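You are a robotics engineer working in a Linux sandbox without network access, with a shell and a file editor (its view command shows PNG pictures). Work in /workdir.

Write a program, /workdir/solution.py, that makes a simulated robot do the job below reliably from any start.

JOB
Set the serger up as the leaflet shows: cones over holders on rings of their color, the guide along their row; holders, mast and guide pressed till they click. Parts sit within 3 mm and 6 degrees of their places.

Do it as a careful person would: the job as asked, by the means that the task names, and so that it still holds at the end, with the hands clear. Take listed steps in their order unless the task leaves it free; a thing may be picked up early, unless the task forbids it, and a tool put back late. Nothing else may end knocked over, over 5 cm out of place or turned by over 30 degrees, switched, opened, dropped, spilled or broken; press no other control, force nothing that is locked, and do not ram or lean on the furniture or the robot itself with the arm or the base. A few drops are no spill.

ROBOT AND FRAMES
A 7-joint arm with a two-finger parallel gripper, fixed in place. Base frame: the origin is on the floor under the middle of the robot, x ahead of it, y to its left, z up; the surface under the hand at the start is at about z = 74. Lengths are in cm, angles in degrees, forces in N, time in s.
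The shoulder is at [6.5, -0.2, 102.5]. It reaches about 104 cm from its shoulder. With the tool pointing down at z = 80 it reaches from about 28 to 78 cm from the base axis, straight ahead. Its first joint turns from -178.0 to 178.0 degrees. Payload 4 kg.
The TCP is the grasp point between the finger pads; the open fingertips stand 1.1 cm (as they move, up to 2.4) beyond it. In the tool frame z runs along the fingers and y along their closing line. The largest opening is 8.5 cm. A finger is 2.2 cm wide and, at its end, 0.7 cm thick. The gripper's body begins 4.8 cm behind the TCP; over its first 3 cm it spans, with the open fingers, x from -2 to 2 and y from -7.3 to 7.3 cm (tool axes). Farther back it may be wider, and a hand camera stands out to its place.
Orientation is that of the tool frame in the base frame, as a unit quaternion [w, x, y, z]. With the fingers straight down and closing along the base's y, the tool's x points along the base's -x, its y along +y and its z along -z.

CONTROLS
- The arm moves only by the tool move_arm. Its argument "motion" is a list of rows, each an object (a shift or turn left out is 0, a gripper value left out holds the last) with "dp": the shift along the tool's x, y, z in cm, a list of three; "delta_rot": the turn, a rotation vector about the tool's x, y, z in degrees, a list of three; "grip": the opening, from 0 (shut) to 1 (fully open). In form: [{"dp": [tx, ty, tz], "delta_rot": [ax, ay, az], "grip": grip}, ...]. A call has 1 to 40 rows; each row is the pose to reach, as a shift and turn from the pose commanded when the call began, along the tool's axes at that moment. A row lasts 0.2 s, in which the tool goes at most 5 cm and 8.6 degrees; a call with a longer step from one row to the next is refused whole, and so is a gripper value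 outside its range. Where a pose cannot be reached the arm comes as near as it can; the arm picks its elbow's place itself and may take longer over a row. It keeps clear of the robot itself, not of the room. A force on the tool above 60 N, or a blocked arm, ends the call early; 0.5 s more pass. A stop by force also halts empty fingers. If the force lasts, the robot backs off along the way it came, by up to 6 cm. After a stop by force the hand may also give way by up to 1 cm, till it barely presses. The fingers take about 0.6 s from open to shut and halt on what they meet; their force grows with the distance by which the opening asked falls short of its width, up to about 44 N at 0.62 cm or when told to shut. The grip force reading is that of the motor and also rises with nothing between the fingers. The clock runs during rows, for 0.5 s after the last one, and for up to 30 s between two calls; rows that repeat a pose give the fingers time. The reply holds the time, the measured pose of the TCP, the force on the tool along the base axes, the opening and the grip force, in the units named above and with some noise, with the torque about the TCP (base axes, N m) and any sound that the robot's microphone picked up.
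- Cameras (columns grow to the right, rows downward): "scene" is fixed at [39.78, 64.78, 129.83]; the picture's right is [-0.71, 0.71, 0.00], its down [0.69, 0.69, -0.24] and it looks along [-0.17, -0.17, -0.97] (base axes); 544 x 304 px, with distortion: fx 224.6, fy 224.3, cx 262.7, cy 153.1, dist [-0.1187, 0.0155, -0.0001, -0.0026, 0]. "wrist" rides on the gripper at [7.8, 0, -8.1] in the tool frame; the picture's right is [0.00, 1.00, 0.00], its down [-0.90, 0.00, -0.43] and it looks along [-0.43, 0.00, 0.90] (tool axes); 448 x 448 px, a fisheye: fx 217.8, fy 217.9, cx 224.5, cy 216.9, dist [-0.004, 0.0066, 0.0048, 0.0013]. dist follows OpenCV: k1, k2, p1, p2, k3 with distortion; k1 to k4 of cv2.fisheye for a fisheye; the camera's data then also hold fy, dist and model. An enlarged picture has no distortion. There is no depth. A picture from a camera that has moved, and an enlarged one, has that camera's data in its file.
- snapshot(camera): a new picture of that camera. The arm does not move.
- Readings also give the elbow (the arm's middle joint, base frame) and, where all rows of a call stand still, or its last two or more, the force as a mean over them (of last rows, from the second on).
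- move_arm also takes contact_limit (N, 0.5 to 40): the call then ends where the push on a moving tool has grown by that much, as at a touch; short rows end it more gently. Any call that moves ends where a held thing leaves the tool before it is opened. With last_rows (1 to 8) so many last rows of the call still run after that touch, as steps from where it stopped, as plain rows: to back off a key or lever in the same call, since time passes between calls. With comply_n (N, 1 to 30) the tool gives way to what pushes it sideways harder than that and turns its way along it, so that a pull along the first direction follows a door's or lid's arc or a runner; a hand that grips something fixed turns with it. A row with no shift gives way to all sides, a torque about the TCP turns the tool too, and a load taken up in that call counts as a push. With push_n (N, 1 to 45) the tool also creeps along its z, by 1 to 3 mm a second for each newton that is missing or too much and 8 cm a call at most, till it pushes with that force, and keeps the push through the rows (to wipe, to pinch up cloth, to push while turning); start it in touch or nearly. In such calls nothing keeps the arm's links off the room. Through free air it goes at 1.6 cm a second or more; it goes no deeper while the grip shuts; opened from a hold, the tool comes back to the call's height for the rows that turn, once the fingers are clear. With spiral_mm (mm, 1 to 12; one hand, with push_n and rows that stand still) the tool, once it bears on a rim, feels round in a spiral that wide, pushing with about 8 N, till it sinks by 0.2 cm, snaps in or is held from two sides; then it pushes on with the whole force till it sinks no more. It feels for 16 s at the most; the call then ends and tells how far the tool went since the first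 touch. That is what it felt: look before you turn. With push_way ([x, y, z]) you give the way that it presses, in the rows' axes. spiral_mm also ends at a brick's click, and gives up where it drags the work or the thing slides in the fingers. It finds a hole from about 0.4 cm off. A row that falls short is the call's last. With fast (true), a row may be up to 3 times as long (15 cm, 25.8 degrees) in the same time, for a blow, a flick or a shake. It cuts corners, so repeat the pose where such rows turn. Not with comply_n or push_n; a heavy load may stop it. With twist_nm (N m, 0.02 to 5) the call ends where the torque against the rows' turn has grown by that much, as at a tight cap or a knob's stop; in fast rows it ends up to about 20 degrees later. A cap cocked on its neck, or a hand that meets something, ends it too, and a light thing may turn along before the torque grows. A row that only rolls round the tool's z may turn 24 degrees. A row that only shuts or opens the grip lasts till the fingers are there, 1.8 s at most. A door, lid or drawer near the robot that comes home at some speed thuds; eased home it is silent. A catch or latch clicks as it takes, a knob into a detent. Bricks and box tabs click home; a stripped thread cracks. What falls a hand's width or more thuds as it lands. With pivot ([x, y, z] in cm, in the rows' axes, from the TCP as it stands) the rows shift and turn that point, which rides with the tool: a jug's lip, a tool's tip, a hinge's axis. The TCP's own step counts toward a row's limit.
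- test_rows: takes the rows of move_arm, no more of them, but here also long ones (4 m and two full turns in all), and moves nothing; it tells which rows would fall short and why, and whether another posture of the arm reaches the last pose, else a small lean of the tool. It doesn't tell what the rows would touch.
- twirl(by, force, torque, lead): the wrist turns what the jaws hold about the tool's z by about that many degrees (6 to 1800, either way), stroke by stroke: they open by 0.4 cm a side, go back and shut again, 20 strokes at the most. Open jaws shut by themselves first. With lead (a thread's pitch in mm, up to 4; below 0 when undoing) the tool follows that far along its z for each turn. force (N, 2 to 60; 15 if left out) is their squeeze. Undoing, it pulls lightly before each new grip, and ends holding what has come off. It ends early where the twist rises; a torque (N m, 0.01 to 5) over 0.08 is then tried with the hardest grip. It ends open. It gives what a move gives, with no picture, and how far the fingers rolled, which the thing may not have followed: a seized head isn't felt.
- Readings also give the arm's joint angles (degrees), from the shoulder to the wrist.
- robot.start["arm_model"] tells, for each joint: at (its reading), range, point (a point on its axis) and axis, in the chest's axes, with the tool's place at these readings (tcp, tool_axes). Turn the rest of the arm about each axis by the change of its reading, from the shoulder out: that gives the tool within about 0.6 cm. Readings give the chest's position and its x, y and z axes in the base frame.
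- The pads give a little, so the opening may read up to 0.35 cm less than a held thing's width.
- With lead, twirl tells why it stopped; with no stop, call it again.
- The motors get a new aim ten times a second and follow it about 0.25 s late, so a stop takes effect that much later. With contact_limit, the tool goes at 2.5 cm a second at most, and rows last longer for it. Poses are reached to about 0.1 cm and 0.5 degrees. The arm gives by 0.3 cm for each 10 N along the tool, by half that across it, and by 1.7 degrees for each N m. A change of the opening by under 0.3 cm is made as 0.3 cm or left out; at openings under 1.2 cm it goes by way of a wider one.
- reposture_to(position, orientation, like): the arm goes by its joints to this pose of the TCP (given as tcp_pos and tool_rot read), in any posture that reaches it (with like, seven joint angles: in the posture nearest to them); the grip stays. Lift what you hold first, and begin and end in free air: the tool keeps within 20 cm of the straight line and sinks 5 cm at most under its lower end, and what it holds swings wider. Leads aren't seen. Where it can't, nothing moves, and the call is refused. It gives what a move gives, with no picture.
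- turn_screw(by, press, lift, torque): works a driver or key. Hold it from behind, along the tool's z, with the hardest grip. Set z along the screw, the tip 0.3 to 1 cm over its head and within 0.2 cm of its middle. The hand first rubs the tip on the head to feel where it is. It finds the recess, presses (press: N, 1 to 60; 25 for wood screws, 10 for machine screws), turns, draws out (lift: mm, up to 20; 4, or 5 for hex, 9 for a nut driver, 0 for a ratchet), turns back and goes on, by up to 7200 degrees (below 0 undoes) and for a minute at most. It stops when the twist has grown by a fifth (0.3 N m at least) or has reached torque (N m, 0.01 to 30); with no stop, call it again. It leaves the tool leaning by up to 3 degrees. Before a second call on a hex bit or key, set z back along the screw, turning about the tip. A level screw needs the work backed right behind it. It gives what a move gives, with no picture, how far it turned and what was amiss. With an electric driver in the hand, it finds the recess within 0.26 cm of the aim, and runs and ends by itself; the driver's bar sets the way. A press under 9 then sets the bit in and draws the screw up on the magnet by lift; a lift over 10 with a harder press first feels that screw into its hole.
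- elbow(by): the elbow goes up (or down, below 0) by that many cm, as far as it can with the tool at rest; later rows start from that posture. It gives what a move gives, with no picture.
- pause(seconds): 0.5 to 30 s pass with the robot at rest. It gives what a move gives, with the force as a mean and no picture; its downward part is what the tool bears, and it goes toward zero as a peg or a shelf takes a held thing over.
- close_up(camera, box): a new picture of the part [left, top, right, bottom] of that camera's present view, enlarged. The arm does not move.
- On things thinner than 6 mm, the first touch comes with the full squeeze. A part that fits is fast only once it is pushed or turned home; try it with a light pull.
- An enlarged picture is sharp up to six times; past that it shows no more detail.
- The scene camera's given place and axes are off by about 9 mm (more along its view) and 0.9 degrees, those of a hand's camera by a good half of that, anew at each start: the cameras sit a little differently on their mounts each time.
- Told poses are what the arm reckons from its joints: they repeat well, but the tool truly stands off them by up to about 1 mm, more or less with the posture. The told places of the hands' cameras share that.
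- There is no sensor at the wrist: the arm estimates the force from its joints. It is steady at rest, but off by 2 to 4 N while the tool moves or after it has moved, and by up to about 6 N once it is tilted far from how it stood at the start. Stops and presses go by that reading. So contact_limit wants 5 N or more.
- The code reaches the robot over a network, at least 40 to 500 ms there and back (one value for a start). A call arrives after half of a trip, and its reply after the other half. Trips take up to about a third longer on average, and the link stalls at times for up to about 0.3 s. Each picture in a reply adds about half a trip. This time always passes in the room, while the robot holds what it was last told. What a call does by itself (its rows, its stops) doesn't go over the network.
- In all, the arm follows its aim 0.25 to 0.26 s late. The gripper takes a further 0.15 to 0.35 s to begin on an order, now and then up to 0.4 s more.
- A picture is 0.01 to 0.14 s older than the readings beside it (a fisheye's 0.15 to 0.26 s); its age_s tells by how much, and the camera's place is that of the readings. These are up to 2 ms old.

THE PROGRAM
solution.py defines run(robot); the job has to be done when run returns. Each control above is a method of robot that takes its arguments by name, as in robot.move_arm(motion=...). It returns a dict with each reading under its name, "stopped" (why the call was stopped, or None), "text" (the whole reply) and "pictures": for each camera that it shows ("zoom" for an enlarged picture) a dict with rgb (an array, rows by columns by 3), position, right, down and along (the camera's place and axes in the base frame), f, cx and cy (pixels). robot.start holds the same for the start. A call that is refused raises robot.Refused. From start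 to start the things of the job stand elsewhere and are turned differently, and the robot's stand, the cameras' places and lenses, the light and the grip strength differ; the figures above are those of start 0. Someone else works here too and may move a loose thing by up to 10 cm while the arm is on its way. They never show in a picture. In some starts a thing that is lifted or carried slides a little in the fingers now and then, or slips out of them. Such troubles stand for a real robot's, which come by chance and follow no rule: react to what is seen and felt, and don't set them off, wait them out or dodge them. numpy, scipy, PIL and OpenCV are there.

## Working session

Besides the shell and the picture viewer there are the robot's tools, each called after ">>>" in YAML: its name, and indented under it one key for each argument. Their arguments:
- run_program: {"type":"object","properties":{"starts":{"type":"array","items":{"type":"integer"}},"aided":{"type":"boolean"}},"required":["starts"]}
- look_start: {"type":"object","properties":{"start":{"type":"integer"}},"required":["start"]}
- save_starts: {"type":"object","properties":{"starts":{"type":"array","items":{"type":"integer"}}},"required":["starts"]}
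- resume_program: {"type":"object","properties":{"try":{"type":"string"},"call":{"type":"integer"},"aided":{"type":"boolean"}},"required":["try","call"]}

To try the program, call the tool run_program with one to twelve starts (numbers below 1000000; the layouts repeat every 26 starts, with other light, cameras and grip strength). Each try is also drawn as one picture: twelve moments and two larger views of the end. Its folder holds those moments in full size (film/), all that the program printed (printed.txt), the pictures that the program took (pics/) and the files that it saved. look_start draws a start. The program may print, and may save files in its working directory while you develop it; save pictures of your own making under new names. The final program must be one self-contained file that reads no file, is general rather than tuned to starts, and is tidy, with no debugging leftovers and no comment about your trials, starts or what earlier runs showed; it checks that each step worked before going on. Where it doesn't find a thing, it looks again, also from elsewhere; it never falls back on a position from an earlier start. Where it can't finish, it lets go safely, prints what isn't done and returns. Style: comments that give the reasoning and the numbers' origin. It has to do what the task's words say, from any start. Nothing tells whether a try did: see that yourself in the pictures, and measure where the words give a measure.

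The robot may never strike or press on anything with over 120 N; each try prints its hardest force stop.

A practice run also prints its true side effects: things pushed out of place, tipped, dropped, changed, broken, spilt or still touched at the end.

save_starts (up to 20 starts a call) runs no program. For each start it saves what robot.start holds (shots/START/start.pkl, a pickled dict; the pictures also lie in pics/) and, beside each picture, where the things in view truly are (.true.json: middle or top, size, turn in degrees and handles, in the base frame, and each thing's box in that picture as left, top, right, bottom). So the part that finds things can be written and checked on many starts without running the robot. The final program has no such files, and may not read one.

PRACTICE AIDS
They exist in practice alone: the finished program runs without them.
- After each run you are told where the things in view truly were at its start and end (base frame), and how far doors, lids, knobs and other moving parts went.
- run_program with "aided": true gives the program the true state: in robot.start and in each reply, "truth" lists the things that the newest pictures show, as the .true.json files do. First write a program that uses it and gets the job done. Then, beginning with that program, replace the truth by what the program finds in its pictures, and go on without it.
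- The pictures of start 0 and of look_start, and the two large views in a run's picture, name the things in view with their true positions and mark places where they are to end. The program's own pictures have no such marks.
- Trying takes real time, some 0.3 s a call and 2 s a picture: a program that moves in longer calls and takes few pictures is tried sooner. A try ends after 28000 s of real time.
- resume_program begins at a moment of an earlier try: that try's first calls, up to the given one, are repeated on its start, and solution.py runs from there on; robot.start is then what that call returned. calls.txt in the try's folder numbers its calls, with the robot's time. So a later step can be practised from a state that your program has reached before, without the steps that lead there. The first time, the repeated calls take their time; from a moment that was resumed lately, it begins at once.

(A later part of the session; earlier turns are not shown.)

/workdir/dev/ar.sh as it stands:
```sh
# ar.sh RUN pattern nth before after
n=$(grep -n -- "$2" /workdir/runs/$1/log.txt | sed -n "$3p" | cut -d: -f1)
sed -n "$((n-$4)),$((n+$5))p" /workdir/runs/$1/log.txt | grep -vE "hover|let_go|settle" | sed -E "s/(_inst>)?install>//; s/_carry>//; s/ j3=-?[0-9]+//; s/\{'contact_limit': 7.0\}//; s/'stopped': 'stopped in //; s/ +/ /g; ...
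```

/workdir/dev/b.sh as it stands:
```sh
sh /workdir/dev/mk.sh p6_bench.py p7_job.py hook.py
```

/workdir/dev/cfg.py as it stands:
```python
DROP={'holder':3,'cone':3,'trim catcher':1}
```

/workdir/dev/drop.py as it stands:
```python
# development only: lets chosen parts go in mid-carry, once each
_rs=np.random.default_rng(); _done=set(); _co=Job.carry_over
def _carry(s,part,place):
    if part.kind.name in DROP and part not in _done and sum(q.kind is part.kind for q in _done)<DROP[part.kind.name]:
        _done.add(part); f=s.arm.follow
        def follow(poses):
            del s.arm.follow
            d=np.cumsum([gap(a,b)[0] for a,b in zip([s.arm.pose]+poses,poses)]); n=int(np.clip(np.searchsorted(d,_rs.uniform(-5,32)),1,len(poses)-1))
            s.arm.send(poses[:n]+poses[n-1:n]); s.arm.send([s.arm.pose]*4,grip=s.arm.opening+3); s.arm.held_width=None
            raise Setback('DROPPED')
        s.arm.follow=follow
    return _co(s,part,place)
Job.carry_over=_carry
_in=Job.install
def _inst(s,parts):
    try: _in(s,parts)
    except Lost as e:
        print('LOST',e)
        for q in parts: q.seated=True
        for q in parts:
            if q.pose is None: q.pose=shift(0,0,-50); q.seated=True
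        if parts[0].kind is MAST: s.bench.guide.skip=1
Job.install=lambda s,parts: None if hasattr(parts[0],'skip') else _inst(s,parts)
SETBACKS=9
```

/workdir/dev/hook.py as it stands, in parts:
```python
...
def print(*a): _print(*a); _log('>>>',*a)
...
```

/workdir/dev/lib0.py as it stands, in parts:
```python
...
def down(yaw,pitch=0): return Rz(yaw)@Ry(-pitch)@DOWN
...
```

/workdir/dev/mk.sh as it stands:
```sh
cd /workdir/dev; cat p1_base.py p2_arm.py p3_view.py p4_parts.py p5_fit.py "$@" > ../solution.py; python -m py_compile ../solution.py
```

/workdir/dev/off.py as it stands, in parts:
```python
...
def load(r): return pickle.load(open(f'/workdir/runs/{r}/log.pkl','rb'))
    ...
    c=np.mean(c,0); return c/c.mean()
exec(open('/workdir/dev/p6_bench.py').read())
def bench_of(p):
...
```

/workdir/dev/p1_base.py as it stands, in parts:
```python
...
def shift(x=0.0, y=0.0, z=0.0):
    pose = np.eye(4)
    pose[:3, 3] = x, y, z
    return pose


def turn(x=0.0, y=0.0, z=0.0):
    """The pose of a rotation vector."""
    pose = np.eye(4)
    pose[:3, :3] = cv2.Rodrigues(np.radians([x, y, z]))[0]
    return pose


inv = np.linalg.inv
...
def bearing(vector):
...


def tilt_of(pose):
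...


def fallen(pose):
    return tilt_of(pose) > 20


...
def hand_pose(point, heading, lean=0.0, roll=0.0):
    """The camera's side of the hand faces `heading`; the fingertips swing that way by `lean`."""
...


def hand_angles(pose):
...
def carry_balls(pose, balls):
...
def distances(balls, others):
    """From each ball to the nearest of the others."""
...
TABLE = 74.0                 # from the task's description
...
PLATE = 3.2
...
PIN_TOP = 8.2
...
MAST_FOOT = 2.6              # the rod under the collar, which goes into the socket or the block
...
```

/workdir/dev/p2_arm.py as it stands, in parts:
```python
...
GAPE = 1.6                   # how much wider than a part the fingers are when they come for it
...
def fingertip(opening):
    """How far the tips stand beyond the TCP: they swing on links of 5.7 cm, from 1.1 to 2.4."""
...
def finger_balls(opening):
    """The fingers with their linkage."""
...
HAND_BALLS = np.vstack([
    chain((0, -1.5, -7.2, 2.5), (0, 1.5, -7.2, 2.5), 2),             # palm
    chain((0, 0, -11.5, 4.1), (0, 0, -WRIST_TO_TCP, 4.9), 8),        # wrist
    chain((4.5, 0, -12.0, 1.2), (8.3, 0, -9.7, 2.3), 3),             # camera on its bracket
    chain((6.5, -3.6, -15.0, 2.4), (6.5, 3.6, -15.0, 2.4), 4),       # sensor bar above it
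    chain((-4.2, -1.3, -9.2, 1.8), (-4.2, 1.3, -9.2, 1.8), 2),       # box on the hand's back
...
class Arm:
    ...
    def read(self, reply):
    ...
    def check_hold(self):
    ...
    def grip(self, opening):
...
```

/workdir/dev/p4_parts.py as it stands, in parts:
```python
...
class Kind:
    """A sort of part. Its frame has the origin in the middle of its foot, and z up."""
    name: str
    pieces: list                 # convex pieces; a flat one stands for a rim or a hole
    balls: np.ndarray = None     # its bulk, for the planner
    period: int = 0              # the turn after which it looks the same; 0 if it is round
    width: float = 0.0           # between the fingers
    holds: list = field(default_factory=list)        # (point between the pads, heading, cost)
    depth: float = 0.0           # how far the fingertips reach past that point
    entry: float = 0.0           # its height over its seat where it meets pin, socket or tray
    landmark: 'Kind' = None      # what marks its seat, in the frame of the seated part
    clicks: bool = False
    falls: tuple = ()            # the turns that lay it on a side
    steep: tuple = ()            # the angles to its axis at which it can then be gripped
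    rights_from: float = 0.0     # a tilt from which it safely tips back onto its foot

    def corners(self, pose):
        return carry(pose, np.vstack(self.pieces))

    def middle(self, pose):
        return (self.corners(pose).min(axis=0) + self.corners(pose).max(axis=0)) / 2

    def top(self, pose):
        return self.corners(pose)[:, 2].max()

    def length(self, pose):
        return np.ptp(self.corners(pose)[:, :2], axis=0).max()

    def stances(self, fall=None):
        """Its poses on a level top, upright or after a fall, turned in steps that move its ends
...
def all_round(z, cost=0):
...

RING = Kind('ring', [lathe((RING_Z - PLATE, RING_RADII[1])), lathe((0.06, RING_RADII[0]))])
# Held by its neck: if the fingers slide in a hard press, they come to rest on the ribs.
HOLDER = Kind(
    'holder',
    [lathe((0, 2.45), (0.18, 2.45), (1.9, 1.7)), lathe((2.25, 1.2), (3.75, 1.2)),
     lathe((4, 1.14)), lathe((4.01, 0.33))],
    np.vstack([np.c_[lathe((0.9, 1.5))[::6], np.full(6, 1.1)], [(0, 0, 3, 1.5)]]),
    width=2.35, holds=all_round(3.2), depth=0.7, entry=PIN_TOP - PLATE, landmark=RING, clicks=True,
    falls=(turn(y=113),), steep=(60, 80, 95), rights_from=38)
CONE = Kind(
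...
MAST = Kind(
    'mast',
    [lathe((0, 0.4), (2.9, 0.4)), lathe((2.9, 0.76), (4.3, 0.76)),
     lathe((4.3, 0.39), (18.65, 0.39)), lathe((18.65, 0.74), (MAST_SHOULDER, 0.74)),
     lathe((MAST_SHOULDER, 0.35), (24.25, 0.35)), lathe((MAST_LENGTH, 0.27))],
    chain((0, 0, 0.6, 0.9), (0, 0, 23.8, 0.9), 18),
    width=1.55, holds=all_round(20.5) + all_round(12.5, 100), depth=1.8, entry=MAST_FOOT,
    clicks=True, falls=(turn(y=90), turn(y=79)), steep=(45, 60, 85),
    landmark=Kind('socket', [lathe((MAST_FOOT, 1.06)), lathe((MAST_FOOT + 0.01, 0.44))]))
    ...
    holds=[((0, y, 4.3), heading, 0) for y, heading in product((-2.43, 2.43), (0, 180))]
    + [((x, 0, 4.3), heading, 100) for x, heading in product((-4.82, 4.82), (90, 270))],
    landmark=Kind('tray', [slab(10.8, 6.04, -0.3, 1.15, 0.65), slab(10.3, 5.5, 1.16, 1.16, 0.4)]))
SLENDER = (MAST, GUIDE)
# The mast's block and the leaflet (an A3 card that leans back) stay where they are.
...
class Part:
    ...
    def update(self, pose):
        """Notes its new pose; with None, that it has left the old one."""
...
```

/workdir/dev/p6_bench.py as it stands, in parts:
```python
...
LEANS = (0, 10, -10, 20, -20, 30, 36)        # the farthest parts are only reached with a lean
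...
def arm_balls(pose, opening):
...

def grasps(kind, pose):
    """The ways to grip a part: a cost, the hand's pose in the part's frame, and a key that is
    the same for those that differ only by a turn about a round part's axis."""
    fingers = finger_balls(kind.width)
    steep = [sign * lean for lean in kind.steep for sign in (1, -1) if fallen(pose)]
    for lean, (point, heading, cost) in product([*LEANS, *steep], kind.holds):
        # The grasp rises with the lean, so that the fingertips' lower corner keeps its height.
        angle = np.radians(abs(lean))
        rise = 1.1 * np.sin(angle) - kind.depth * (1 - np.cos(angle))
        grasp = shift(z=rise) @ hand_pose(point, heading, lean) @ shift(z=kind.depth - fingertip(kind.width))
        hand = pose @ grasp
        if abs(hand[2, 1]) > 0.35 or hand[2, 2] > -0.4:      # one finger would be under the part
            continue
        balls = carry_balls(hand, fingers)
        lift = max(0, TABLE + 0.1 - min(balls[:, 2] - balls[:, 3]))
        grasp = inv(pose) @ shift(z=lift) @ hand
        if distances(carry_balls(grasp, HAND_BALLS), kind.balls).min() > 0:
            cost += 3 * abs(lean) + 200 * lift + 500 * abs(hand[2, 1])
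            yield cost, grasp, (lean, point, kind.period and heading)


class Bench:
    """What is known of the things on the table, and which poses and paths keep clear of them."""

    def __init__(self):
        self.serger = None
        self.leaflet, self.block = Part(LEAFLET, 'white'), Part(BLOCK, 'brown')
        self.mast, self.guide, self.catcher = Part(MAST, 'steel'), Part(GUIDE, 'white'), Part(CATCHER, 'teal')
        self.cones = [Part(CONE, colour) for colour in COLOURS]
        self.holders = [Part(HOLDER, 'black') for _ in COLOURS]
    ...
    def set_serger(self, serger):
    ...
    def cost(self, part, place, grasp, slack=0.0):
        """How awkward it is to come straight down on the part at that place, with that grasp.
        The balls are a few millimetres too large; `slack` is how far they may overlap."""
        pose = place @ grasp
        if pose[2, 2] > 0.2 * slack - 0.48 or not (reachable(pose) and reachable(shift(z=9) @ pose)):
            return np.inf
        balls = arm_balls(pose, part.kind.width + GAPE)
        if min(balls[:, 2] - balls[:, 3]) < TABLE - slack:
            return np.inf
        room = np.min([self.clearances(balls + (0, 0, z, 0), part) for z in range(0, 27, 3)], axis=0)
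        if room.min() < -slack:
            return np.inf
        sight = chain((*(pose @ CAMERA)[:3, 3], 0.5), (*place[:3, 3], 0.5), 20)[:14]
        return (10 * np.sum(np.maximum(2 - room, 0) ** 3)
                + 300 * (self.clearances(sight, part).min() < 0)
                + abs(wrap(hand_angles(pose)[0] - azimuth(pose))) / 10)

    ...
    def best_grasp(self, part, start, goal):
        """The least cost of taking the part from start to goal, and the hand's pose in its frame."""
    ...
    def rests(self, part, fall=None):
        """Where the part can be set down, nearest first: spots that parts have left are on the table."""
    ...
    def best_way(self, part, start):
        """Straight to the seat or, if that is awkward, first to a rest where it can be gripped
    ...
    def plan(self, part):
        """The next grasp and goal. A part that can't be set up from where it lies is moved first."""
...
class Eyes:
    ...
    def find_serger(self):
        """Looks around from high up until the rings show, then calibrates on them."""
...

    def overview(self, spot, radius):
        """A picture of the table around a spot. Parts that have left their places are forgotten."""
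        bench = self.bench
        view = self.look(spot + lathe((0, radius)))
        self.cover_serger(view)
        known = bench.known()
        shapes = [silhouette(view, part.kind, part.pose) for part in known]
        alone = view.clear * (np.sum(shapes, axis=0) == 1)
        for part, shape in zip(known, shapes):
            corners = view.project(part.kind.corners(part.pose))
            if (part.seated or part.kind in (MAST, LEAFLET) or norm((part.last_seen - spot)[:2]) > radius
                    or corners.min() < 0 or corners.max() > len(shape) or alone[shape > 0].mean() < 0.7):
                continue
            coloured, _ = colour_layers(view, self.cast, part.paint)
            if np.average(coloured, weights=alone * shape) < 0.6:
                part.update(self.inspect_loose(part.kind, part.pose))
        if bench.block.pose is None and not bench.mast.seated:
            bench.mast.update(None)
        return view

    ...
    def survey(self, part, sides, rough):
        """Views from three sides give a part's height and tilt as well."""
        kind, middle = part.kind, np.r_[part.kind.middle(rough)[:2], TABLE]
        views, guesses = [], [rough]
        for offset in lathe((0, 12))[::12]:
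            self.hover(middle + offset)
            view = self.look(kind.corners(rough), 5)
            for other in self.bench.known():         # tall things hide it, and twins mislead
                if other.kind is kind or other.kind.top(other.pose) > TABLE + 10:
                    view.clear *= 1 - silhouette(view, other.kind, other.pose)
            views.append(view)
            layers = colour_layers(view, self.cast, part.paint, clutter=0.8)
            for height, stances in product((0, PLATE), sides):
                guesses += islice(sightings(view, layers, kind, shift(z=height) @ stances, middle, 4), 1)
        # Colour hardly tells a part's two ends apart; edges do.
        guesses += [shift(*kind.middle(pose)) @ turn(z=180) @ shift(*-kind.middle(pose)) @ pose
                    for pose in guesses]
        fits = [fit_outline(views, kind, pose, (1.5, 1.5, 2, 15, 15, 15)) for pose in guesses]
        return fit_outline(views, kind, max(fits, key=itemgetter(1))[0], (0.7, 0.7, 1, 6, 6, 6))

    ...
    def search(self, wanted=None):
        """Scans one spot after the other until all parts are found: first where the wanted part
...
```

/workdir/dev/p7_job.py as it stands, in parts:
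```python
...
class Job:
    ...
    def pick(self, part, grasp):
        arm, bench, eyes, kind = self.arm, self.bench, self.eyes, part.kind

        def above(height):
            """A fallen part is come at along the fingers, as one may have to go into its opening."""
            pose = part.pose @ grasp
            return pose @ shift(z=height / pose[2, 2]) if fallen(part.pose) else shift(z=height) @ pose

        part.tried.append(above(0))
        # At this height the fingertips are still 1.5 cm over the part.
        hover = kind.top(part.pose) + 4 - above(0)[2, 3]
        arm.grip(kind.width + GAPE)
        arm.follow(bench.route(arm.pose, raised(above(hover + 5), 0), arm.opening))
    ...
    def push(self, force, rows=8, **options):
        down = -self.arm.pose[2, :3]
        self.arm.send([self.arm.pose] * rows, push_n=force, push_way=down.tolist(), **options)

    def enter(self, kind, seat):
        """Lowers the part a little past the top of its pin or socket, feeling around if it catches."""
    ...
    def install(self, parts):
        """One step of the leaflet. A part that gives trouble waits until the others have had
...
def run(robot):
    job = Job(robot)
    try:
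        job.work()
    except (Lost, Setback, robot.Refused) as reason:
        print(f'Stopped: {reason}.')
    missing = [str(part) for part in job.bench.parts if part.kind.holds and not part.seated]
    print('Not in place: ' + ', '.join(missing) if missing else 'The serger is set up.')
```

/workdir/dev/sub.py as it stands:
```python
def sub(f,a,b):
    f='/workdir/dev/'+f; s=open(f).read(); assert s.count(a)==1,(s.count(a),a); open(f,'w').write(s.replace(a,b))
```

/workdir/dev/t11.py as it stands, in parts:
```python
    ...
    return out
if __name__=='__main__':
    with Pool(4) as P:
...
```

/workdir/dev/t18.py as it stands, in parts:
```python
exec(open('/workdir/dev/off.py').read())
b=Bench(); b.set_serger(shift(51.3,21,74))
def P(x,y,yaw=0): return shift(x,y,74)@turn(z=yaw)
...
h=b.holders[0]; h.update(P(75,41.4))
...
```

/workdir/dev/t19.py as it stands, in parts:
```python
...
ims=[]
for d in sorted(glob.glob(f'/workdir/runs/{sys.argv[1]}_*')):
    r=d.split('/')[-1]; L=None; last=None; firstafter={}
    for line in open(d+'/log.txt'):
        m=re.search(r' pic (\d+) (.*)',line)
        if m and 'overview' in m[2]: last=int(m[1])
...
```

```bash
cd /workdir/dev && cat > t20.py <<'E'
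import glob,re,numpy as np,collections
out=collections.defaultdict(list)
for f in sorted(glob.glob('/workdir/runs/03[1-6]_*/log.txt')):
    kind=None; ze=zl=None; Fe=None
    for line in open(f):
        m=re.match(r'\s+fit (holder|mast|guide|cone|trim)',line)
        if m: kind=m[1]
        m=re.search(r'seat>(\S+) p\[[^,]+,[^,]+, ([\d.]+)\].*?F\[[^,]+,[^,]+, ([-\d.]+)\]',line)
        if not m: continue
        z=float(m[2])
        if m[1]=='enter>feel': ze=z; Fe=float(m[3])
        if m[1]=='lower>feel': zl=z
        if "'push_n': 2}" in line: out[kind].append((ze-zl,zl-z,Fe))
for k,v in out.items():
    v=np.array(v); print(k,len(v))
    for i,n in enumerate(('after enter','pressed','F at enter')): print('  ',n,np.percentile(v[:,i],[0,3,10,50,90,97,100]).round(2))
E
python t20.py; cat p5_fit.py | sed -n '50,171p'
```

```text
holder 110
   after enter [1.55 1.59 1.64 2.17 3.02 3.4  3.42]
   pressed [1.17 1.69 1.74 2.4  2.92 3.03 3.2 ]
   F at enter [-2.3  -1.17 -0.71  0.8   1.9   2.37  2.7 ]
mast 23
   after enter [0.   0.01 0.53 1.55 1.61 1.64 1.66]
   pressed [0.1  0.1  0.11 0.13 3.41 4.1  4.3 ]
   F at enter [-2.6  -2.07 -1.38  0.    3.42  5.11  5.7 ]
guide 22
   after enter [0.66 0.67 0.69 0.77 0.83 0.86 0.87]
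   pressed [0.11 0.12 0.12 0.15 0.22 0.23 0.23]
   F at enter [-2.7  -1.88 -0.75  0.45  1.4   2.01  2.7 ]
    return np.float32(crest * slope ** 2 / (slope ** 2 + 0.04 ** 2))     # grain gives about 0.015


def edge_votes(view, kind, poses, moves):
    """For each small move of a part, the share of its outline that then lies on edges; None if
    it is out of sight. `poses` are the part's pose, and that after a hundredth of each unit move."""
    points, normals = outline(view, kind, poses[0])
    if len(points) < 20:
        return None
    pixels, *nudged = [view.project(carry(pose, points)) for pose in poses]
    offsets = moves @ np.sum(100 * (nudged - pixels) * normals, axis=2)
    blur = np.clip(0.25 * offsets.std(), 2, 10)
    reach = int(min(abs(offsets).max() + 3 * blur, 150))
    profiles = edge_profiles(view, pixels, normals, reach)
    near = np.max([np.roll(profiles, k, axis=1) * np.float32(np.exp(-0.5 * (k / blur) ** 2))
                   for k in range(-int(2.5 * blur), int(2.5 * blur) + 1)], axis=0)
    rows = np.broadcast_to(np.arange(len(points)), offsets.shape)
    weights = 1 / np.sum((normals @ normals.T) ** 8, axis=1)    # a rod's ends count as its sides do
    return lookup(near, np.dstack([offsets + reach, rows])) @ weights / weights.sum()


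def fit_outline(views, kind, pose, play, frame=None):
    """Moves a part until its edges lie on the pictures'. `play` is how far it may be off along
    and about the axes of `frame`. Returns its pose and the share of its edges that were found.

    Each round scores many random moves and draws the next ones around the best (cross-entropy
    search). Unlike a descent, this isn't caught by shadows or ribs next to the true edge."""
    frame = shift(*kind.middle(pose)) if frame is None else frame
    inner = inv(frame) @ pose

    def posed(move):
        return frame @ shift(*(move * play)[:3]) @ turn(*(move * play)[3:]) @ inner

    random = np.random.default_rng(0)
    best, spread = np.zeros(6), np.eye(6) / 4
    for _ in range(10):
        moves = random.multivariate_normal(np.zeros(6), spread, 2000)
        poses = [posed(best + step) for step in np.vstack([np.zeros(6), np.eye(6) / 100])]
        votes = [edge_votes(view, kind, poses, moves) for view in views]
        votes = [vote for vote in votes if vote is not None]
        if not votes:
            return pose, 0.0
        shares = np.mean(votes, axis=0)
        # A slight pull toward the first guess settles what the pictures leave open.
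        elite = np.argsort(0.02 * abs(best + moves).sum(axis=1) - shares)[:40]
        best, spread = best + moves[elite].mean(axis=0), 1.5 * np.cov(moves[elite].T)
    return posed(best), shares[elite[0]]


# Ranges of hue, saturation and brightness (the table's is 1), set midway between the
# values measured on the parts and on the wood around them.
PAINTS = {
    'wood': ((22, 37), (0.2, 1), (0, 9)),
    'yellow': ((39, 65), (0.45, 1), (0, 9)),
    'red': ((-15, 9), (0.45, 1), (0.5, 9)),
    'green': ((90, 165), (0.25, 1), (0, 9)),
    'blue': ((219, 250), (0.35, 1), (0, 9)),
    'teal': ((185, 219), (0.22, 1), (0, 9)),
    'brown': ((-20, 24), (0.1, 0.7), (0, 0.95)),
    'black': ((-60, 300), (0, 0.3), (0, 0.95)),
    'steel': ((-60, 300), (0, 0.3), (0, 9)),
    'white': ((-60, 300), (0, 0.2), (0.8, 9)),
}


def colour_layers(view, cast, colour, clutter=0.5):
    """The pixels of that colour, and those that suit as the surroundings of a part of that
    colour: wood fully, anything else with the weight `clutter`."""
    hsv = cv2.cvtColor(np.float32(view.rgb / cast / 100), cv2.COLOR_RGB2HSV)
    hsv[..., 0] = wrap(hsv[..., 0] - 120) + 120

    def mask(name):
        low, high = np.transpose(PAINTS[name])
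        return np.all((hsv >= low) & (hsv <= high), axis=2) * view.clear

    wood = mask('wood')
    if wood.any():
        hsv[..., 2] /= np.median(hsv[wood > 0, 2])
    return mask(colour), (1 - mask(colour)) * np.maximum(wood, clutter)


def match_silhouette(view, layers, kind, pose, reach):
    """Slides a part up to `reach` cm over the table, to where its silhouette has its colour and
    the border around it has the table's. Returns a score (up to 1) and the pose."""
    centre, *beside = view.project(kind.middle(pose) + [(0, 0, 0), (1, 0, 0), (0, 1, 0)])
    per_cm = np.transpose(beside - centre)
    pieces = [view.project(carry(pose, piece)) for piece in kind.pieces]
    low, size = np.vstack(pieces).min(axis=0), np.ptp(np.vstack(pieces), axis=0)
    if size.max() > 900 or abs(centre).max() > 900:
        return 0.0, pose
    border, slide = int(0.8 * norm(per_cm)) + 2, int(reach * norm(per_cm))
    low, size = np.floor(low) - border, size.astype(int) + 2 * border + 2
    windows = [cv2.warpAffine(layer, np.c_[np.eye(2), slide - low], tuple(size + 2 * slide))
               for layer in layers]
    inside = np.zeros(size[::-1], np.uint8)
    for piece in pieces:
        paint(inside, piece - low, 1)
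    if windows[0].sum() < 0.25 * inside.sum():
        return 0.0, pose
    around = (cv2.distanceTransform(1 - inside, cv2.DIST_L2, 3) <= border) - inside
    shares = [cv2.matchTemplate(window, np.float32(area / area.sum()), cv2.TM_CCORR)
              for window, area in zip(windows, (inside, around))]
    _, score, _, corner = cv2.minMaxLoc(shares[0] * shares[1] ** 2)
    return score, shift(*np.linalg.solve(per_cm, np.subtract(corner, slide))) @ pose


def sightings(view, layers, kind, stances, middle, radius):
    """Where a part may be, in one of its stances, around a spot on the table; best first."""
    def best_at(spot, reach):
        return max((match_silhouette(view, layers, kind, shift(*spot[:2], TABLE) @ stance, reach)
                    for stance in stances), key=itemgetter(0))

    cell = max(5.0, kind.length(stances[0]) / 3)
    spots = level_grid(middle, cell * round(radius / cell), cell, TABLE).reshape(-1, 3)
    rough = [best_at(spot, 0.55 * cell) for spot in spots if norm(spot[:2] - middle[:2]) < radius + cell / 2]
    tried = []
    for score, pose in sorted(rough, key=itemgetter(0), reverse=True)[:12]:
        for _ in range(3 * (score > 0.12)):      # the silhouette changes as the part is moved
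            score, pose = best_at(kind.middle(pose), 0.3 * cell)
        if score > 0.22 and all(gap(pose, other)[0] > 1.5 for other in tried):
            tried.append(pose)
            yield pose
```

```bash
cd /workdir/dev && cat > t20.py <<'E'
import glob,re,numpy as np,collections,sys
for f in sorted(glob.glob('/workdir/runs/'+sys.argv[1]+'_*/log.txt')):
    kind=None; ze=zl=None; Fe=None; snap=False; zs=None
    for line in open(f):
        m=re.match(r'\s+fit (holder|mast|guide|cone|trim)',line)
        if m: kind=m[1]; last=line
        m=re.search(r'seat>(\S+) p\[[^,]+,[^,]+, ([\d.]+)\] a(\[.*?\]).*?F\[[^,]+,[^,]+, ([-\d.]+)\]',line)
        if not m: continue
        z=float(m[2])
        if m[1].startswith(('enter>go','enter>settle')): zs=z
        if m[1]=='enter>feel': ze=z; Fe=float(m[4]); snap=False; st='TOUCH' in line
        if m[1]=='lower>feel': zl=z; lf=last
        snap|='snap' in line
        if "'push_n': 2}" in line and kind=='mast' and (ze-zl<1.3 or zl-z>.4): print(f.split('/')[-2],line.split()[0],m[3],'enter %.2f %s F%.1f lower %.2f press %.2f'%(zs-ze,st,Fe,ze-zl,zl-z),snap,lf.split('truth')[-1].strip())
E
python t20.py '0[23]*'
```

```text
023_start48 #339 [-74.7, 30.5, 0.2] enter 1.55 False F1.4 lower 1.05 press 0.66 True off [ 0.04 -0.18 -0.89] tilt 1
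026_start35 #592 [-29.3, 61.5, 1.7] enter 1.50 False F0.9 lower 1.52 press 1.29 True off [ 0.1  -0.11  0.03] tilt 0
027_start36 #399 [0.4, 44.8, -0.3] enter 1.49 False F0.4 lower 1.30 press 0.23 True off [-0.09 -0.03 -0.02] tilt 0
027_start39 #430 [-44.9, 41.5, -0.4] enter 1.46 False F-3.3 lower 1.51 press 1.57 True off [-0.08 -0.    0.12] tilt 0
031_start60 #330 [-29.7, 30.8, -0.4] enter 1.53 False F0.0 lower 1.57 press 1.09 True off [-0.02  0.    0.04] tilt 0
031_start79 #338 [89.5, -0.6, -0.0] enter 1.48 False F-0.8 lower 1.56 press 0.45 True off [ 0.02  0.03 -0.09] tilt 0
033_start80 #676 [45.2, -39.7, -0.6] enter 1.46 False F-1.4 lower 0.32 press 3.99 True off [ 0.18  0.2  -0.33] tilt 5
033_start84 #564 [91.2, -56.0, -0.4] enter 1.38 False F4.8 lower 0.00 press 3.99 True off [-0.06  0.46 -0.24] tilt 7
036_start0 #1055 [150.3, -56.9, 1.9] enter 1.24 False F5.7 lower 0.01 press 4.30 False off [-0.48  0.25 -0.66] tilt 5
```

```bash
cd /workdir/dev && cat > e1.py <<'E'
from sub import sub
sub('p4_parts.py','''    rights_from: float = 0.0     # a tilt from which it safely tips back onto its foot
''','''    rights_from: float = 0.0     # a tilt from which it safely tips back onto its foot
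    clasps: list = field(default_factory=list)       # fingertips' poses that take it whole, to move it

    def span(self, grasp):
        """How wide it is between the fingers. Only clasps close lengthwise or come from the foot."""
        whole = abs(grasp[2, 1]) > 0.7 or grasp[2, 2] > 0.3
        return np.ptp(self.corners(inv(grasp))[:, 1]) if whole else self.width
''')
sub('p4_parts.py','''RING = Kind(''','''def end_to_end(z, depth, headings):
    """Clasps with one finger on the foot and one on the top."""
    return [shift(z=z) @ turn(z=heading) @ turn(x=side) @ shift(z=depth)
            for heading, side in product(headings, (90, -90))]


RING = Kind(''')
sub('p4_parts.py','''    falls=(turn(y=113),), steep=(60, 80, 95), rights_from=38)''','''    falls=(turn(y=113), turn(y=180)), steep=(60, 80, 95), rights_from=38,
    clasps=end_to_end(2, 0.6, range(0, 360, 15))
    + [hand_pose((0, 0, 0.1), heading, lean) @ shift(z=1.2)
       for heading, lean in product(range(0, 360, 15), (120, -120, 150, -150))])''')
sub('p4_parts.py','''    + [((x, 0, 4.3), heading, 100) for x, heading in product((-4.82, 4.82), (90, 270))],
''','''    + [((x, 0, 4.3), heading, 100) for x, heading in product((-4.82, 4.82), (90, 270))],
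    clasps=end_to_end(2.5, -0.5, [*range(-30, 31, 15), *range(150, 211, 15)]),
''')
sub('p4_parts.py','the turns that lay it on a side','the turns that lay it on a side, or on its head')
s=open('p6_bench.py').read(); a=s.index('def grasps'); b=s.index('class Bench')
s=s[:a]+'''def grips(kind, lying):
    """The fingertips' possible poses in a part's frame, each with a cost."""
    steep = [sign * lean for lean in kind.steep for sign in (1, -1) if lying]
    for lean, (point, heading, cost) in product([*LEANS, *steep], kind.holds):
        # The grip rises with the lean, so that the fingertips' lower corner keeps its height.
        angle = np.radians(abs(lean))
        rise = 1.1 * np.sin(angle) - kind.depth * (1 - np.cos(angle))
        yield shift(z=rise) @ hand_pose(point, heading, lean) @ shift(z=kind.depth), cost + 3 * abs(lean)
    yield from ((tips, 600) for tips in kind.clasps if lying)


def grasps(kind, pose):
    """The grips that come from above: a cost, the hand's pose in the part's frame, and a key
    that is the same for those that differ only by a turn about a round part's axis."""
    for tips, cost in grips(kind, fallen(pose)):
        width = kind.span(tips)
        hand = pose @ tips @ shift(z=-fingertip(width))
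        # One finger may be lower than the other, but only a thick part leaves room for much of that.
        if abs(hand[2, 1]) > max(0.35, width / 9) or hand[2, 2] > -0.4:
            continue
        balls = carry_balls(hand, finger_balls(width))
        lift = max(0, TABLE + 0.1 - min(balls[:, 2] - balls[:, 3]))
        grasp = inv(pose) @ shift(z=lift) @ hand
        if distances(carry_balls(grasp, HAND_BALLS), kind.balls).min() > 0:
            likeness = tuple((tips.ravel() if kind.period else tips[2]).round(2))
            yield cost + 200 * lift + 500 * abs(hand[2, 1]), grasp, likeness


'''+s[b:]
open('p6_bench.py','w').write(s)
sub('p6_bench.py','arm_balls(pose, part.kind.width + GAPE)','arm_balls(pose, part.kind.span(grasp) + GAPE)')
sub('p6_bench.py','''            for height, stances in product((0, PLATE), sides):
''','''            for height, stances in product((0, PLATE, (PLATE + PIN_TOP) / 2), sides):
''')
sub('p6_bench.py','"""Views from three sides give a part\'s height and tilt as well."""','"""Views from three sides give a part\'s tilt and height: on the table, the plate or a pin."""')
sub('p7_job.py','''        arm, bench, eyes, kind = self.arm, self.bench, self.eyes, part.kind

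        def above''','''        arm, bench, eyes, kind = self.arm, self.bench, self.eyes, part.kind
        width = kind.span(grasp)

        def above''')
s=open('p7_job.py').read().replace('kind.width','width'); open('p7_job.py','w').write(s)
sub('p7_job.py','''push_way=down.tolist(), **options)
''','''push_way=down.tolist(), **options)
        self.arm.check_hold()
''')
E
python e1.py && cat > t21.py <<'E'
# replans the situations in which a part was given up
import sys,glob,re
exec(open('/workdir/dev/off.py').read())
def full_bench(L,i):
    b=Bench(); b.set_serger(L[i]['serger'])
    for p in L[:i+1]:
        for q,(a,c,T,s) in zip(b.parts,p['parts']): q.update(T); q.seated=s
    return b
if __name__=='__main__':
  for d in sorted(glob.glob(f'/workdir/runs/{sys.argv[1]}_*')):
    r=d.split('/')[-1]; L=None; last=None; prev=''
    for line in open(d+'/log.txt'):
        m=re.search(r' pic (\d+) (.*)',line)
        if m and 'overview' in m[2]: last=int(m[1])
        if ('LOST' in line or 'Stopped:' in line) and 'no room' in prev:
            L=L or load(r); b=full_bench(L,last)
            for q in b.parts:
                if str(q) in line and not q.seated and q.pose is not None:
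                    t=time.time()
                    try:
                        g,goal=b.plan(q); print(r,q,'tilt %.0f'%tilt_of(q.pose),'span %.1f'%q.kind.span(g),np.round(hand_angles(q.pose@g)),'->','seat' if goal is q.seat else (goal[:3,3],round(tilt_of(goal))),'%.1fs'%(time.time()-t))
                    except Setback as e: print(r,q,'tilt %.0f'%tilt_of(q.pose),e,'%.1fs'%(time.time()-t))
        if line.startswith('>>>'): prev=line
E
python t21.py '03[136]'; cat >> t18.py <<'E'
h.update(P(75,41.4)@shift(z=4)@turn(y=180)); t=time.time()
g,goal=b.plan(h); print(HOLDER.span(g),np.round(hand_angles(h.pose@g)),goal[:3,3],tilt_of(goal),time.time()-t)
E
python t18.py | tail -1
```

```text
031_start78 mast tilt 85 there is no room for the hand 2.4s
033_start81 mast tilt 78 there is no room for the hand 4.8s
033_start82 mast tilt 97 there is no room for the hand 1.5s
033_start89 mast tilt 79 there is no room for the hand 4.6s
036_start0 mast tilt 90 there is no room for the hand 1.0s
036_start1 holder tilt 102 span 4.0 [ 97. -26. -14.] -> (array([51.95, 10.47, 76.61]), 113) 4.2s
036_start1 trim catcher tilt 88 span 5.0 [-8. 15.  2.] -> (array([ 54.26, -43.08,  76.4 ]), 88) 2.1s
036_start2 trim catcher tilt 88 span 5.0 [165.  15.  -2.] -> (array([ 41.47, -53.53,  76.4 ]), 88) 2.0s
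036_start4 holder tilt 90 span 4.9 [-54. -30.   9.] -> (array([42.2 , 38.3 , 76.61]), 113) 5.3s
036_start4 blue cone tilt 91 span 4.9 [-71.  -3.  31.] -> (array([55.7 , 51.96, 77.3 ]), 96) 5.2s
036_start4 trim catcher tilt 88 span 5.0 [ -3. -30.   3.] -> (array([ 46.32, -19.72,  76.4 ]), 88) 0.7s
4.9 [ 0. 60. -0.] [58.76 37.   76.61] 113.0 8.481398105621338
```

```bash
cd /workdir/dev && python t19.py '03[13]' 2>&1 | grep -A2 mast; sh ar.sh 033_start88 "hand met" 1 9 0 | cut -c1-150;  sh ar.sh 033_start88 "hand met" 3 4 0 | cut -c1-150; sh ar.sh 033_start86 ">>>.*blocked" 1 6 0 | cut -c1-150
```

```text
031_start78 172 >>> Stopped: the mast could not be seated.
   true [([35.3, 45.2, 80.2], 61)]
   mine [('steel', ([49.1, 74.9, 75.6], 85))]
033_start81 133 >>> LOST the mast could not be seated
   true [([27.7, 55.5, 76.7], 79)]
   mine [('steel', ([27.7, 55.7, 76.9], 78))]
033_start82 139 >>> LOST the mast could not be seated
   true [([67.0, 55.1, 76.3], 99)]
   mine [('steel', ([67.0, 54.8, 75.9], 97))]
033_start88 174 >>> LOST the mast could not be seated
   true [([43.1, 61.6, 76.2], 98)]
   mine [('steel', ([42.6, 62.2, 75.8], 96))]
033_start89 159 >>> LOST the mast could not be seated
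   true [([29.0, 46.5, 77.0], 77)]
   mine [('steel', ([28.8, 46.6, 76.7], 79))]
 #319 pick>grip p[32.35,42.38,110.95] a[58.0,15.3,-0.1] F[-0.4,1.1,-0.1] w3.2 f0 
 #320 pick p[48.22,53.91,90.36] a[158.7,34.7,-21.9] F[0.2,-0.3,3.3] w3.2 f0 
 #321 pick p[48.33,53.87,87.3] a[158.7,34.5,-22.0] F[-1.6,0.4,0.8] w3.2 f0 
 #322 pic 121 #323 pic 122 fit mast block 0.83 at [11.15 31.95 0.] tilt 0.0 truth off [0.02 0.07 0.] tilt 0
 #324 pic 123 fit mast 0.71 at [10.21 29.06 3.92] tilt 96.2 truth off [-0.07 -0.01 0.4] tilt 98
 #325 pick>feel p[47.39,55.37,85.41] a[158.1,34.1,-21.9] F[-1.4,0.9,1.7] w3.2 f0 {row 8: TOUCH'}
>>> mast: the hand met something on its way down
 #374 pic 147 #375 pic 148 fit mast 0.59 at [10.28 29.64 3.25] tilt 96.4 truth off [-0.41 0.49 -0.31] tilt 98
 #376 pick>feel p[47.77,56.56,85.17] a[154.4,35.3,-13.9] F[-0.3,0.0,-0.6] w3.16 f0 {row 7: TOUCH'}
>>> mast: the hand met something on its way down
 #357 pick>feel p[71.89,-23.43,76.75] a[62.1,5.2,0.1] F[0.7,0.3,0.1] w3.16 f0 
 #361 pick>grip p[71.84,-23.56,76.81] a[62.5,5.0,-0.1] F[2.2,-0.6,0.4] w0.81 f48 
 #362 pick>go p[71.57,-23.33,79.68] a[63.9,5.3,1.0] F[3.2,-0.2,-3.4] w0.81 f48 {row 5: the arm was blocked','stops so far': 1}
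>>> mast: the arm stopped short (stopped in row 5: the arm was blocked; the commanded pose is now the measured one)
```

View /tmp/a.png

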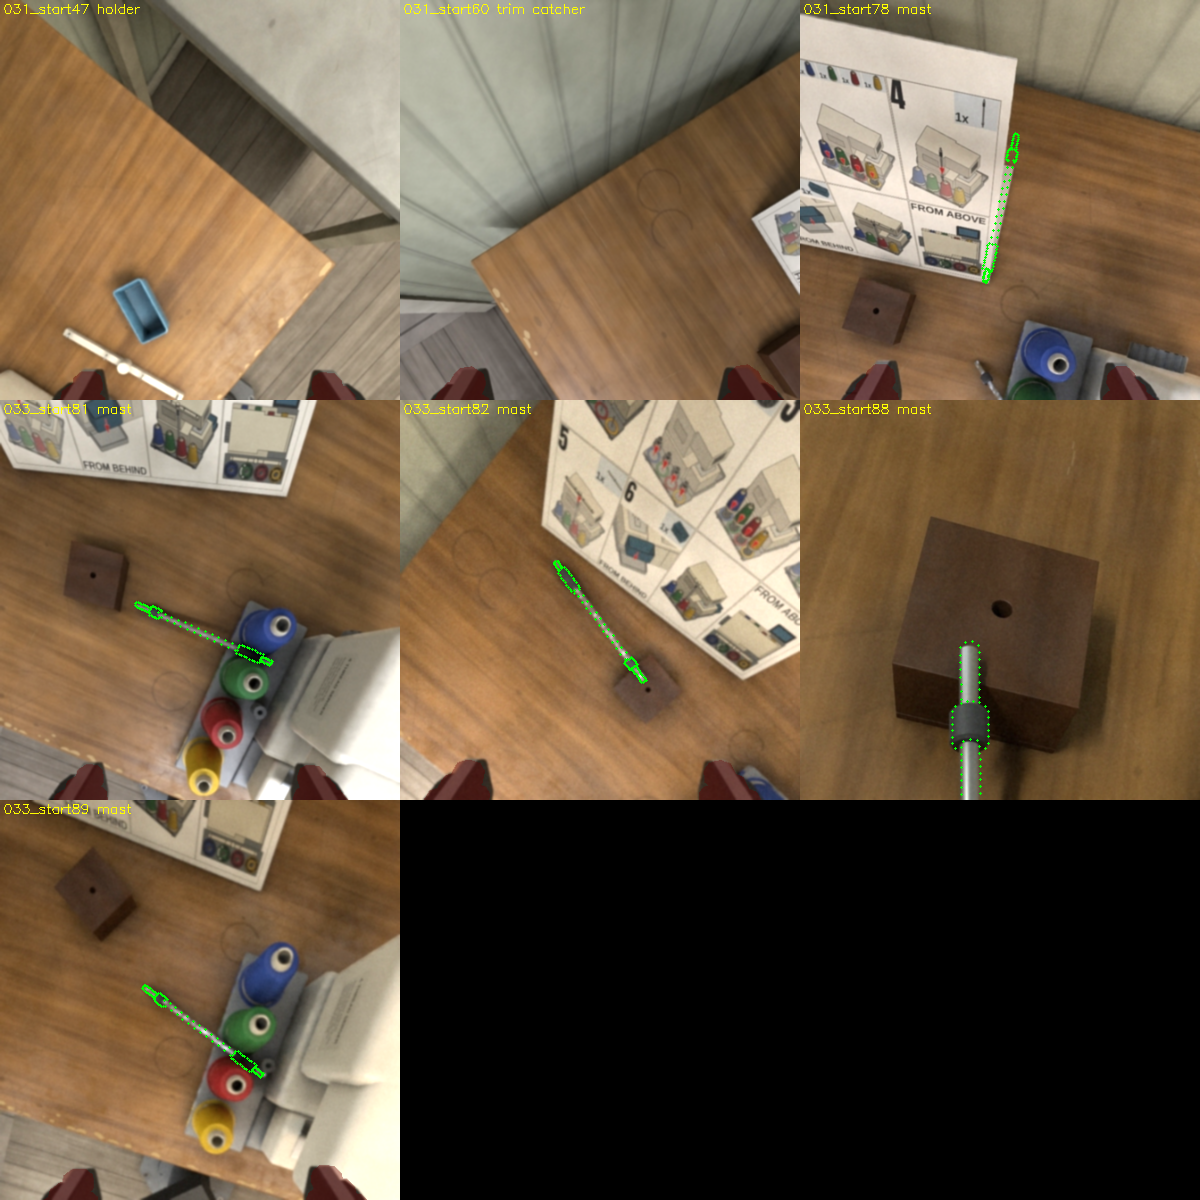

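```bash
cd /workdir/dev && python - <<'E'
from sub import sub
sub('p4_parts.py','''    width=1.55, holds=all_round(20.5) + all_round(12.5, 100), depth=1.8, entry=MAST_FOOT,
    clicks=True, falls''','''    width=1.55, holds=all_round(20.5) + all_round(12.5, 100) + all_round(7, 300), depth=1.8,
    entry=MAST_FOOT, clicks=True, falls''')
sub('p6_bench.py','''            yield cost + 200 * lift + 500 * abs(hand[2, 1]), grasp''','''            yield cost + 200 * lift + 500 * abs(hand[2, 1]) + 100 * (1 + hand[2, 2]), grasp''')
E
python t21.py '03[36]'; python t18.py | tail -1
```

```text
033_start81 mast tilt 78 span 1.6 [135.  18.  -0.] -> (array([15.1 , 69.48, 74.8 ]), 0) 0.5s
033_start82 mast tilt 97 there is no room for the hand 2.2s
033_start89 mast tilt 79 there is no room for the hand 6.3s
036_start0 mast tilt 90 there is no room for the hand 1.6s
036_start1 holder tilt 102 span 4.0 [ 97. -26. -14.] -> (array([51.95, 10.47, 76.61]), 113) 4.3s
036_start1 trim catcher tilt 88 span 5.0 [-8. -0.  2.] -> (array([ 54.26, -43.08,  76.4 ]), 88) 2.2s
036_start2 trim catcher tilt 88 span 5.0 [164.   0.  -2.] -> (array([ 41.47, -53.53,  76.4 ]), 88) 2.0s
036_start4 holder tilt 90 span 4.9 [-54. -30.   9.] -> (array([42.2 , 38.3 , 76.61]), 113) 4.9s
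036_start4 blue cone tilt 91 span 4.9 [-71.  -3.  31.] -> (array([55.7 , 51.96, 77.3 ]), 96) 4.9s
036_start4 trim catcher tilt 88 span 5.0 [176.  -0.  -2.] -> (array([ 46.32, -19.72,  76.4 ]), 88) 0.7s
4.9 [ 0. 60. -0.] [58.76 37.   76.61] 113.0 8.430720090866089
```

```bash
cd /workdir/dev && cat > t22.py <<'E'
__name__='x'
exec(open('t21.py').read())
for r,i in (('033_start82',139),('033_start89',159)):
    b=full_bench(load(r),i); q=b.mast
    ok=[(c,b.cost(q,q.pose,g,.3),np.round(hand_angles(q.pose@g)),g[2,3].round(1),g) for c,g,k in grasps(MAST,q.pose)]
    ok=[o for o in ok if o[1]<np.inf]; print(r,len(ok),[(round(o[0]),round(o[1]),o[2],o[3]) for o in ok[:6]])
    R=b.rests(q,MAST.falls[0]); print(len(R),'rests')
    for rest in R[:12]: print('  ',MAST.middle(rest),round(bearing(rest[:,2])),'%.0f'%b.best_grasp(q,q.pose,rest)[0],'%.0f'%b.best_way(q,rest)[0])
E
python t22.py
```

```text
Traceback (most recent call last):
  File "/workdir/dev/t22.py", line 2, in <module>
    exec(open('t21.py').read())
    ~~~~^^^^^^^^^^^^^^^^^^^^^^^
  File "<string>", line 3, in <module>
  File "<string>", line 3, in <module>
  File "<string>", line 5, in <module>
AttributeError: 'NoneType' object has no attribute '__dict__'. Did you mean: '__dir__'?
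```

```bash
cd /workdir/dev && python - <<'E'
from sub import sub
sub('p4_parts.py',"""    landmark: 'Kind' = None      # what marks its seat, in the frame of the seated part""","""    landmark: object = None      # the Kind that marks its seat, in the frame of the seated part""")
E
python t22.py
```

```text
033_start82 0 []
51 rests
   [56.59 49.68 74.76] 0 inf inf
   [56.6  49.67 74.76] 88 inf inf
   [56.6  49.7  74.76] 176 inf 434
   [56.55 49.68 74.76] -96 inf 610
   [56.58 49.64 74.76] -8 inf inf
   [50.34 52.16 74.76] 0 inf 964
   [50.34 52.16 74.76] 88 inf inf
   [50.34 52.19 74.76] 176 inf 434
   [50.29 52.17 74.76] -96 inf 432
   [50.33 52.13 74.76] -8 inf 965
   [51.14 41.81 74.76] 88 inf 766
   [51.09 41.82 74.76] -96 inf 482
033_start89 6 [(640, 22, array([-63.,   6.,   0.]), np.float64(6.6)), (825, 127, array([-65.,   6., -15.]), np.float64(6.6)), (486, 67, array([118.,  -6., -15.]), np.float64(12.0)), (825, 5, array([115.,  -6.,  15.]), np.float64(6.6)), (640, 5, array([117.,  -6.,  -0.]), np.float64(6.6)), (827, 5, array([118.,  -6., -15.]), np.float64(6.6))]
37 rests
   [18.77 48.08 74.76] 0 inf 589
   [18.78 48.08 74.76] 88 inf 575
   [18.73 48.09 74.76] -96 inf 772
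   [29.79 56.69 74.76] 0 inf 590
   [22.47 54.8  74.76] 0 inf 548
   [22.47 54.82 74.76] 176 inf 436
   [22.46 54.76 74.76] -8 inf 589
   [16.03 56.41 74.76] 0 inf 440
   [16.04 56.4  74.76] 88 inf 771
   [16.04 56.43 74.76] 176 inf 436
   [15.99 56.41 74.76] -96 inf 545
   [16.02 56.37 74.76] -8 inf 488
```

```bash
cd /workdir/dev && python - <<'E'
from sub import sub
sub('p4_parts.py','''    width=1.55, holds=all_round(20.5) + all_round(12.5, 100) + all_round(7, 300), depth=1.8,
    entry=MAST_FOOT, clicks=True, falls=(turn(y=90), turn(y=79)), steep=(45, 60, 85),
''','''    width=1.55, holds=all_round(20.5) + all_round(12.5, 100), depth=1.8, entry=MAST_FOOT,
    clicks=True, falls=(turn(y=90), turn(y=79)), steep=(45, 60, 85),
    clasps=across(9, 0.5, 90) + across(3.6, 0.5, 90),
''')
sub('p4_parts.py','''    clasps=end_to_end(2, 0.6, range(0, 360, 15))
    + [hand_pose((0, 0, 0.1), heading, lean) @ shift(z=1.2)
       for heading, lean in product(range(0, 360, 15), (120, -120, 150, -150))])''','''    clasps=end_to_end(2, 0.6, range(0, 360, 15)) + across(0.1, 1.2, 120) + across(0.1, 1.2, 150))''')
sub('p4_parts.py','''def end_to_end(''','''def across(z, depth, lean):
    """Clasps around a round part at that height, with the fingers at that angle to its axis."""
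    return [hand_pose((0, 0, z), heading, sign * lean) @ shift(z=depth)
            for heading, sign in product(range(0, 360, 15), (1, -1))]


def end_to_end(''')
E
python t21.py '033'; cd ..; echo "DROP={'holder':3,'cone':1,'trim catcher':1}" > dev/cfg.py; sed -i 's/^SETBACKS=9/SETBACKS=7/' dev/drop.py;  cat > dev/res.py <<'E'
def _work(s):
    b=s.bench; s.arm.grip(8.5); s.eyes.find_serger()
    for h in b.holders[1:]: h.update(h.seat); h.seated=True; h.home=shift(*_HOMES.pop(),74)
    s.eyes.search(); s.install(b.holders[:1])
_HOMES=[(67.8,39.9),(43.3,35.8),(52.2,60.8)]
Job.work=_work
E
sh dev/mk.sh p6_bench.py p7_job.py hook.py res.py
```

```text
033_start81 mast tilt 78 span 1.6 [135. -12.  -0.] -> (array([23.13, 69.25, 74.76]), 90) 0.7s
033_start82 mast tilt 97 there is no room for the hand 1.6s
033_start89 mast tilt 79 span 1.6 [117. -11.  -0.] -> (array([ 6.57, 48.08, 74.76]), 90) 0.8s
```

>>> resume_program:
  try: "034_start109"
  call: 186
  aided: true

```text
start 109: the program crashed; ended at 377 s after 0 calls; force stops 0; side effects: none; picture: runs/037_start109/film.png
truly, at the start (base frame, cm): serger cone middle [43.6, 45.7, 79.6], turned -133.0 degrees; serger cone middle [52.9, 34.1, 79.6], turned -110.0 degrees; serger cone middle [32.6, 43.9, 79.6], turned 130.0 degrees; serger cone middle [63.6, 58.3, 79.6], turned 103.0 degrees; trim catcher middle [47.6, -24.3, 76.5], turned -144.0 degrees; cone holder middle [43.3, 35.8, 76.0], turned 160.0 degrees; cone holder middle [30.1, 16.4, 76.0], turned -26.0 degrees; cone holder middle [52.2, 60.8, 76.0], turned 129.0 degrees; cone holder middle [67.8, 39.9, 76.0], turned 42.0 degrees; thread mast middle [58.2, 46.4, 87.0], turned -81.0 degrees; thread guide middle [53.7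, -13.6, 75.2], turned 2.0 degrees; mast block middle [58.2, 46.4, 75.7], turned -81.0 degrees
truly, at the end (base frame, cm): serger cone middle [43.6, 45.7, 79.6], turned -133.0 degrees; serger cone middle [52.9, 34.1, 79.6], turned -110.0 degrees; serger cone middle [32.6, 43.9, 79.6], turned 130.0 degrees; serger cone middle [63.6, 58.3, 79.6], turned 103.0 degrees; trim catcher middle [47.6, -24.3, 76.5], turned -144.0 degrees; cone holder middle [55.1, 21.0, 79.2], turned 158.0 degrees; cone holder middle [62.7, 21.0, 79.2], turned -96.0 degrees; cone holder middle [47.5, 21.0, 79.2], turned 53.0 degrees; cone holder middle [75.0, 41.4, 76.0], turned 97.0 degrees; thread mast middle [58.2, 46.4, 87.0], turned -81.0 degrees; thread guide middle [53.7, -13.6, 75.2], turned 2.0 degrees; mast block middle [58.2, 46.4, 75.7], turned -81.0 degrees; leaflet middle [85.4, 54.6, 87.3], turned -86.0 degrees
Traceback (most recent call last):
  File "solution.py", line 1474, in run
    try: _run(_Spy(robot))
         ~~~~^^^^^^^^^^^^^
  File "solution.py", line 1416, in run
    job = Job(robot)
  File "solution.py", line 1469, in _i
    def _i(s,*a): _JOB.append(s); _init(s,*a)
                                  ~~~~~^^^^^^
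  File "solution.py", line 1201, in __init__
    self.eyes = Eyes(robot, self.arm, self.bench)
                ~~~~^^^^^^^^^^^^^^^^^^^^^^^^^^^^^
  File "solution.py", line 1006, in __init__
    self.lens = View(robot.start['pictures']['wrist'], self.mount)
                     ~~~~~~~~~~~~~~~~~~~~~~~^^^^^^^^^
KeyError: 'wrist'
```

>>> resume_program:
  try: "034_start109"
  call: 185
  aided: true

```text
start 109: the program crashed; ended at 375 s after 0 calls; force stops 0; side effects: none; picture: runs/038_start109/film.png
truly, at the start (base frame, cm): serger cone middle [43.6, 45.7, 79.6], turned -133.0 degrees; serger cone middle [52.9, 34.1, 79.6], turned -110.0 degrees; serger cone middle [32.6, 43.9, 79.6], turned 130.0 degrees; serger cone middle [63.6, 58.3, 79.6], turned 103.0 degrees; trim catcher middle [47.6, -24.3, 76.5], turned -144.0 degrees; cone holder middle [43.3, 35.8, 76.0], turned 160.0 degrees; cone holder middle [30.1, 16.4, 76.0], turned -26.0 degrees; cone holder middle [52.2, 60.8, 76.0], turned 129.0 degrees; cone holder middle [67.8, 39.9, 76.0], turned 42.0 degrees; thread mast middle [58.2, 46.4, 87.0], turned -81.0 degrees; thread guide middle [53.7, -13.6, 75.2], turned 2.0 degrees; mast block middle [58.2, 46.4, 75.7], turned -81.0 degrees
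truly, at the end (base frame, cm): serger cone middle [43.6, 45.7, 79.6], turned -133.0 degrees; serger cone middle [52.9, 34.1, 79.6], turned -110.0 degrees; serger cone middle [32.6, 43.9, 79.6], turned 130.0 degrees; serger cone middle [63.6, 58.3, 79.6], turned 103.0 degrees; trim catcher middle [47.6, -24.3, 76.5], turned -144.0 degrees; cone holder middle [55.1, 21.0, 79.2], turned 158.0 degrees; cone holder middle [62.7, 21.0, 79.2], turned -96.0 degrees; cone holder middle [47.5, 21.0, 79.2], turned 53.0 degrees; cone holder middle [75.0, 41.4, 76.0], turned 97.0 degrees; thread mast middle [58.2, 46.4, 87.0], turned -81.0 degrees; thread guide middle [53.7, -13.6, 75.2], turned 2.0 degrees; mast block middle [58.2, 46.4, 75.7], turned -81.0 degrees; leaflet middle [85.4, 54.6, 87.3], turned -86.0 degrees
Traceback (most recent call last):
  File "solution.py", line 1474, in run
    try: _run(_Spy(robot))
         ~~~~^^^^^^^^^^^^^
  File "solution.py", line 1416, in run
    job = Job(robot)
  File "solution.py", line 1469, in _i
    def _i(s,*a): _JOB.append(s); _init(s,*a)
                                  ~~~~~^^^^^^
  File "solution.py", line 1201, in __init__
    self.eyes = Eyes(robot, self.arm, self.bench)
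                ~~~~^^^^^^^^^^^^^^^^^^^^^^^^^^^^^
  File "solution.py", line 1006, in __init__
    self.lens = View(robot.start['pictures']['wrist'], self.mount)
                     ~~~~~~~~~~~~~~~~~~~~~~~^^^^^^^^^
KeyError: 'wrist'
```

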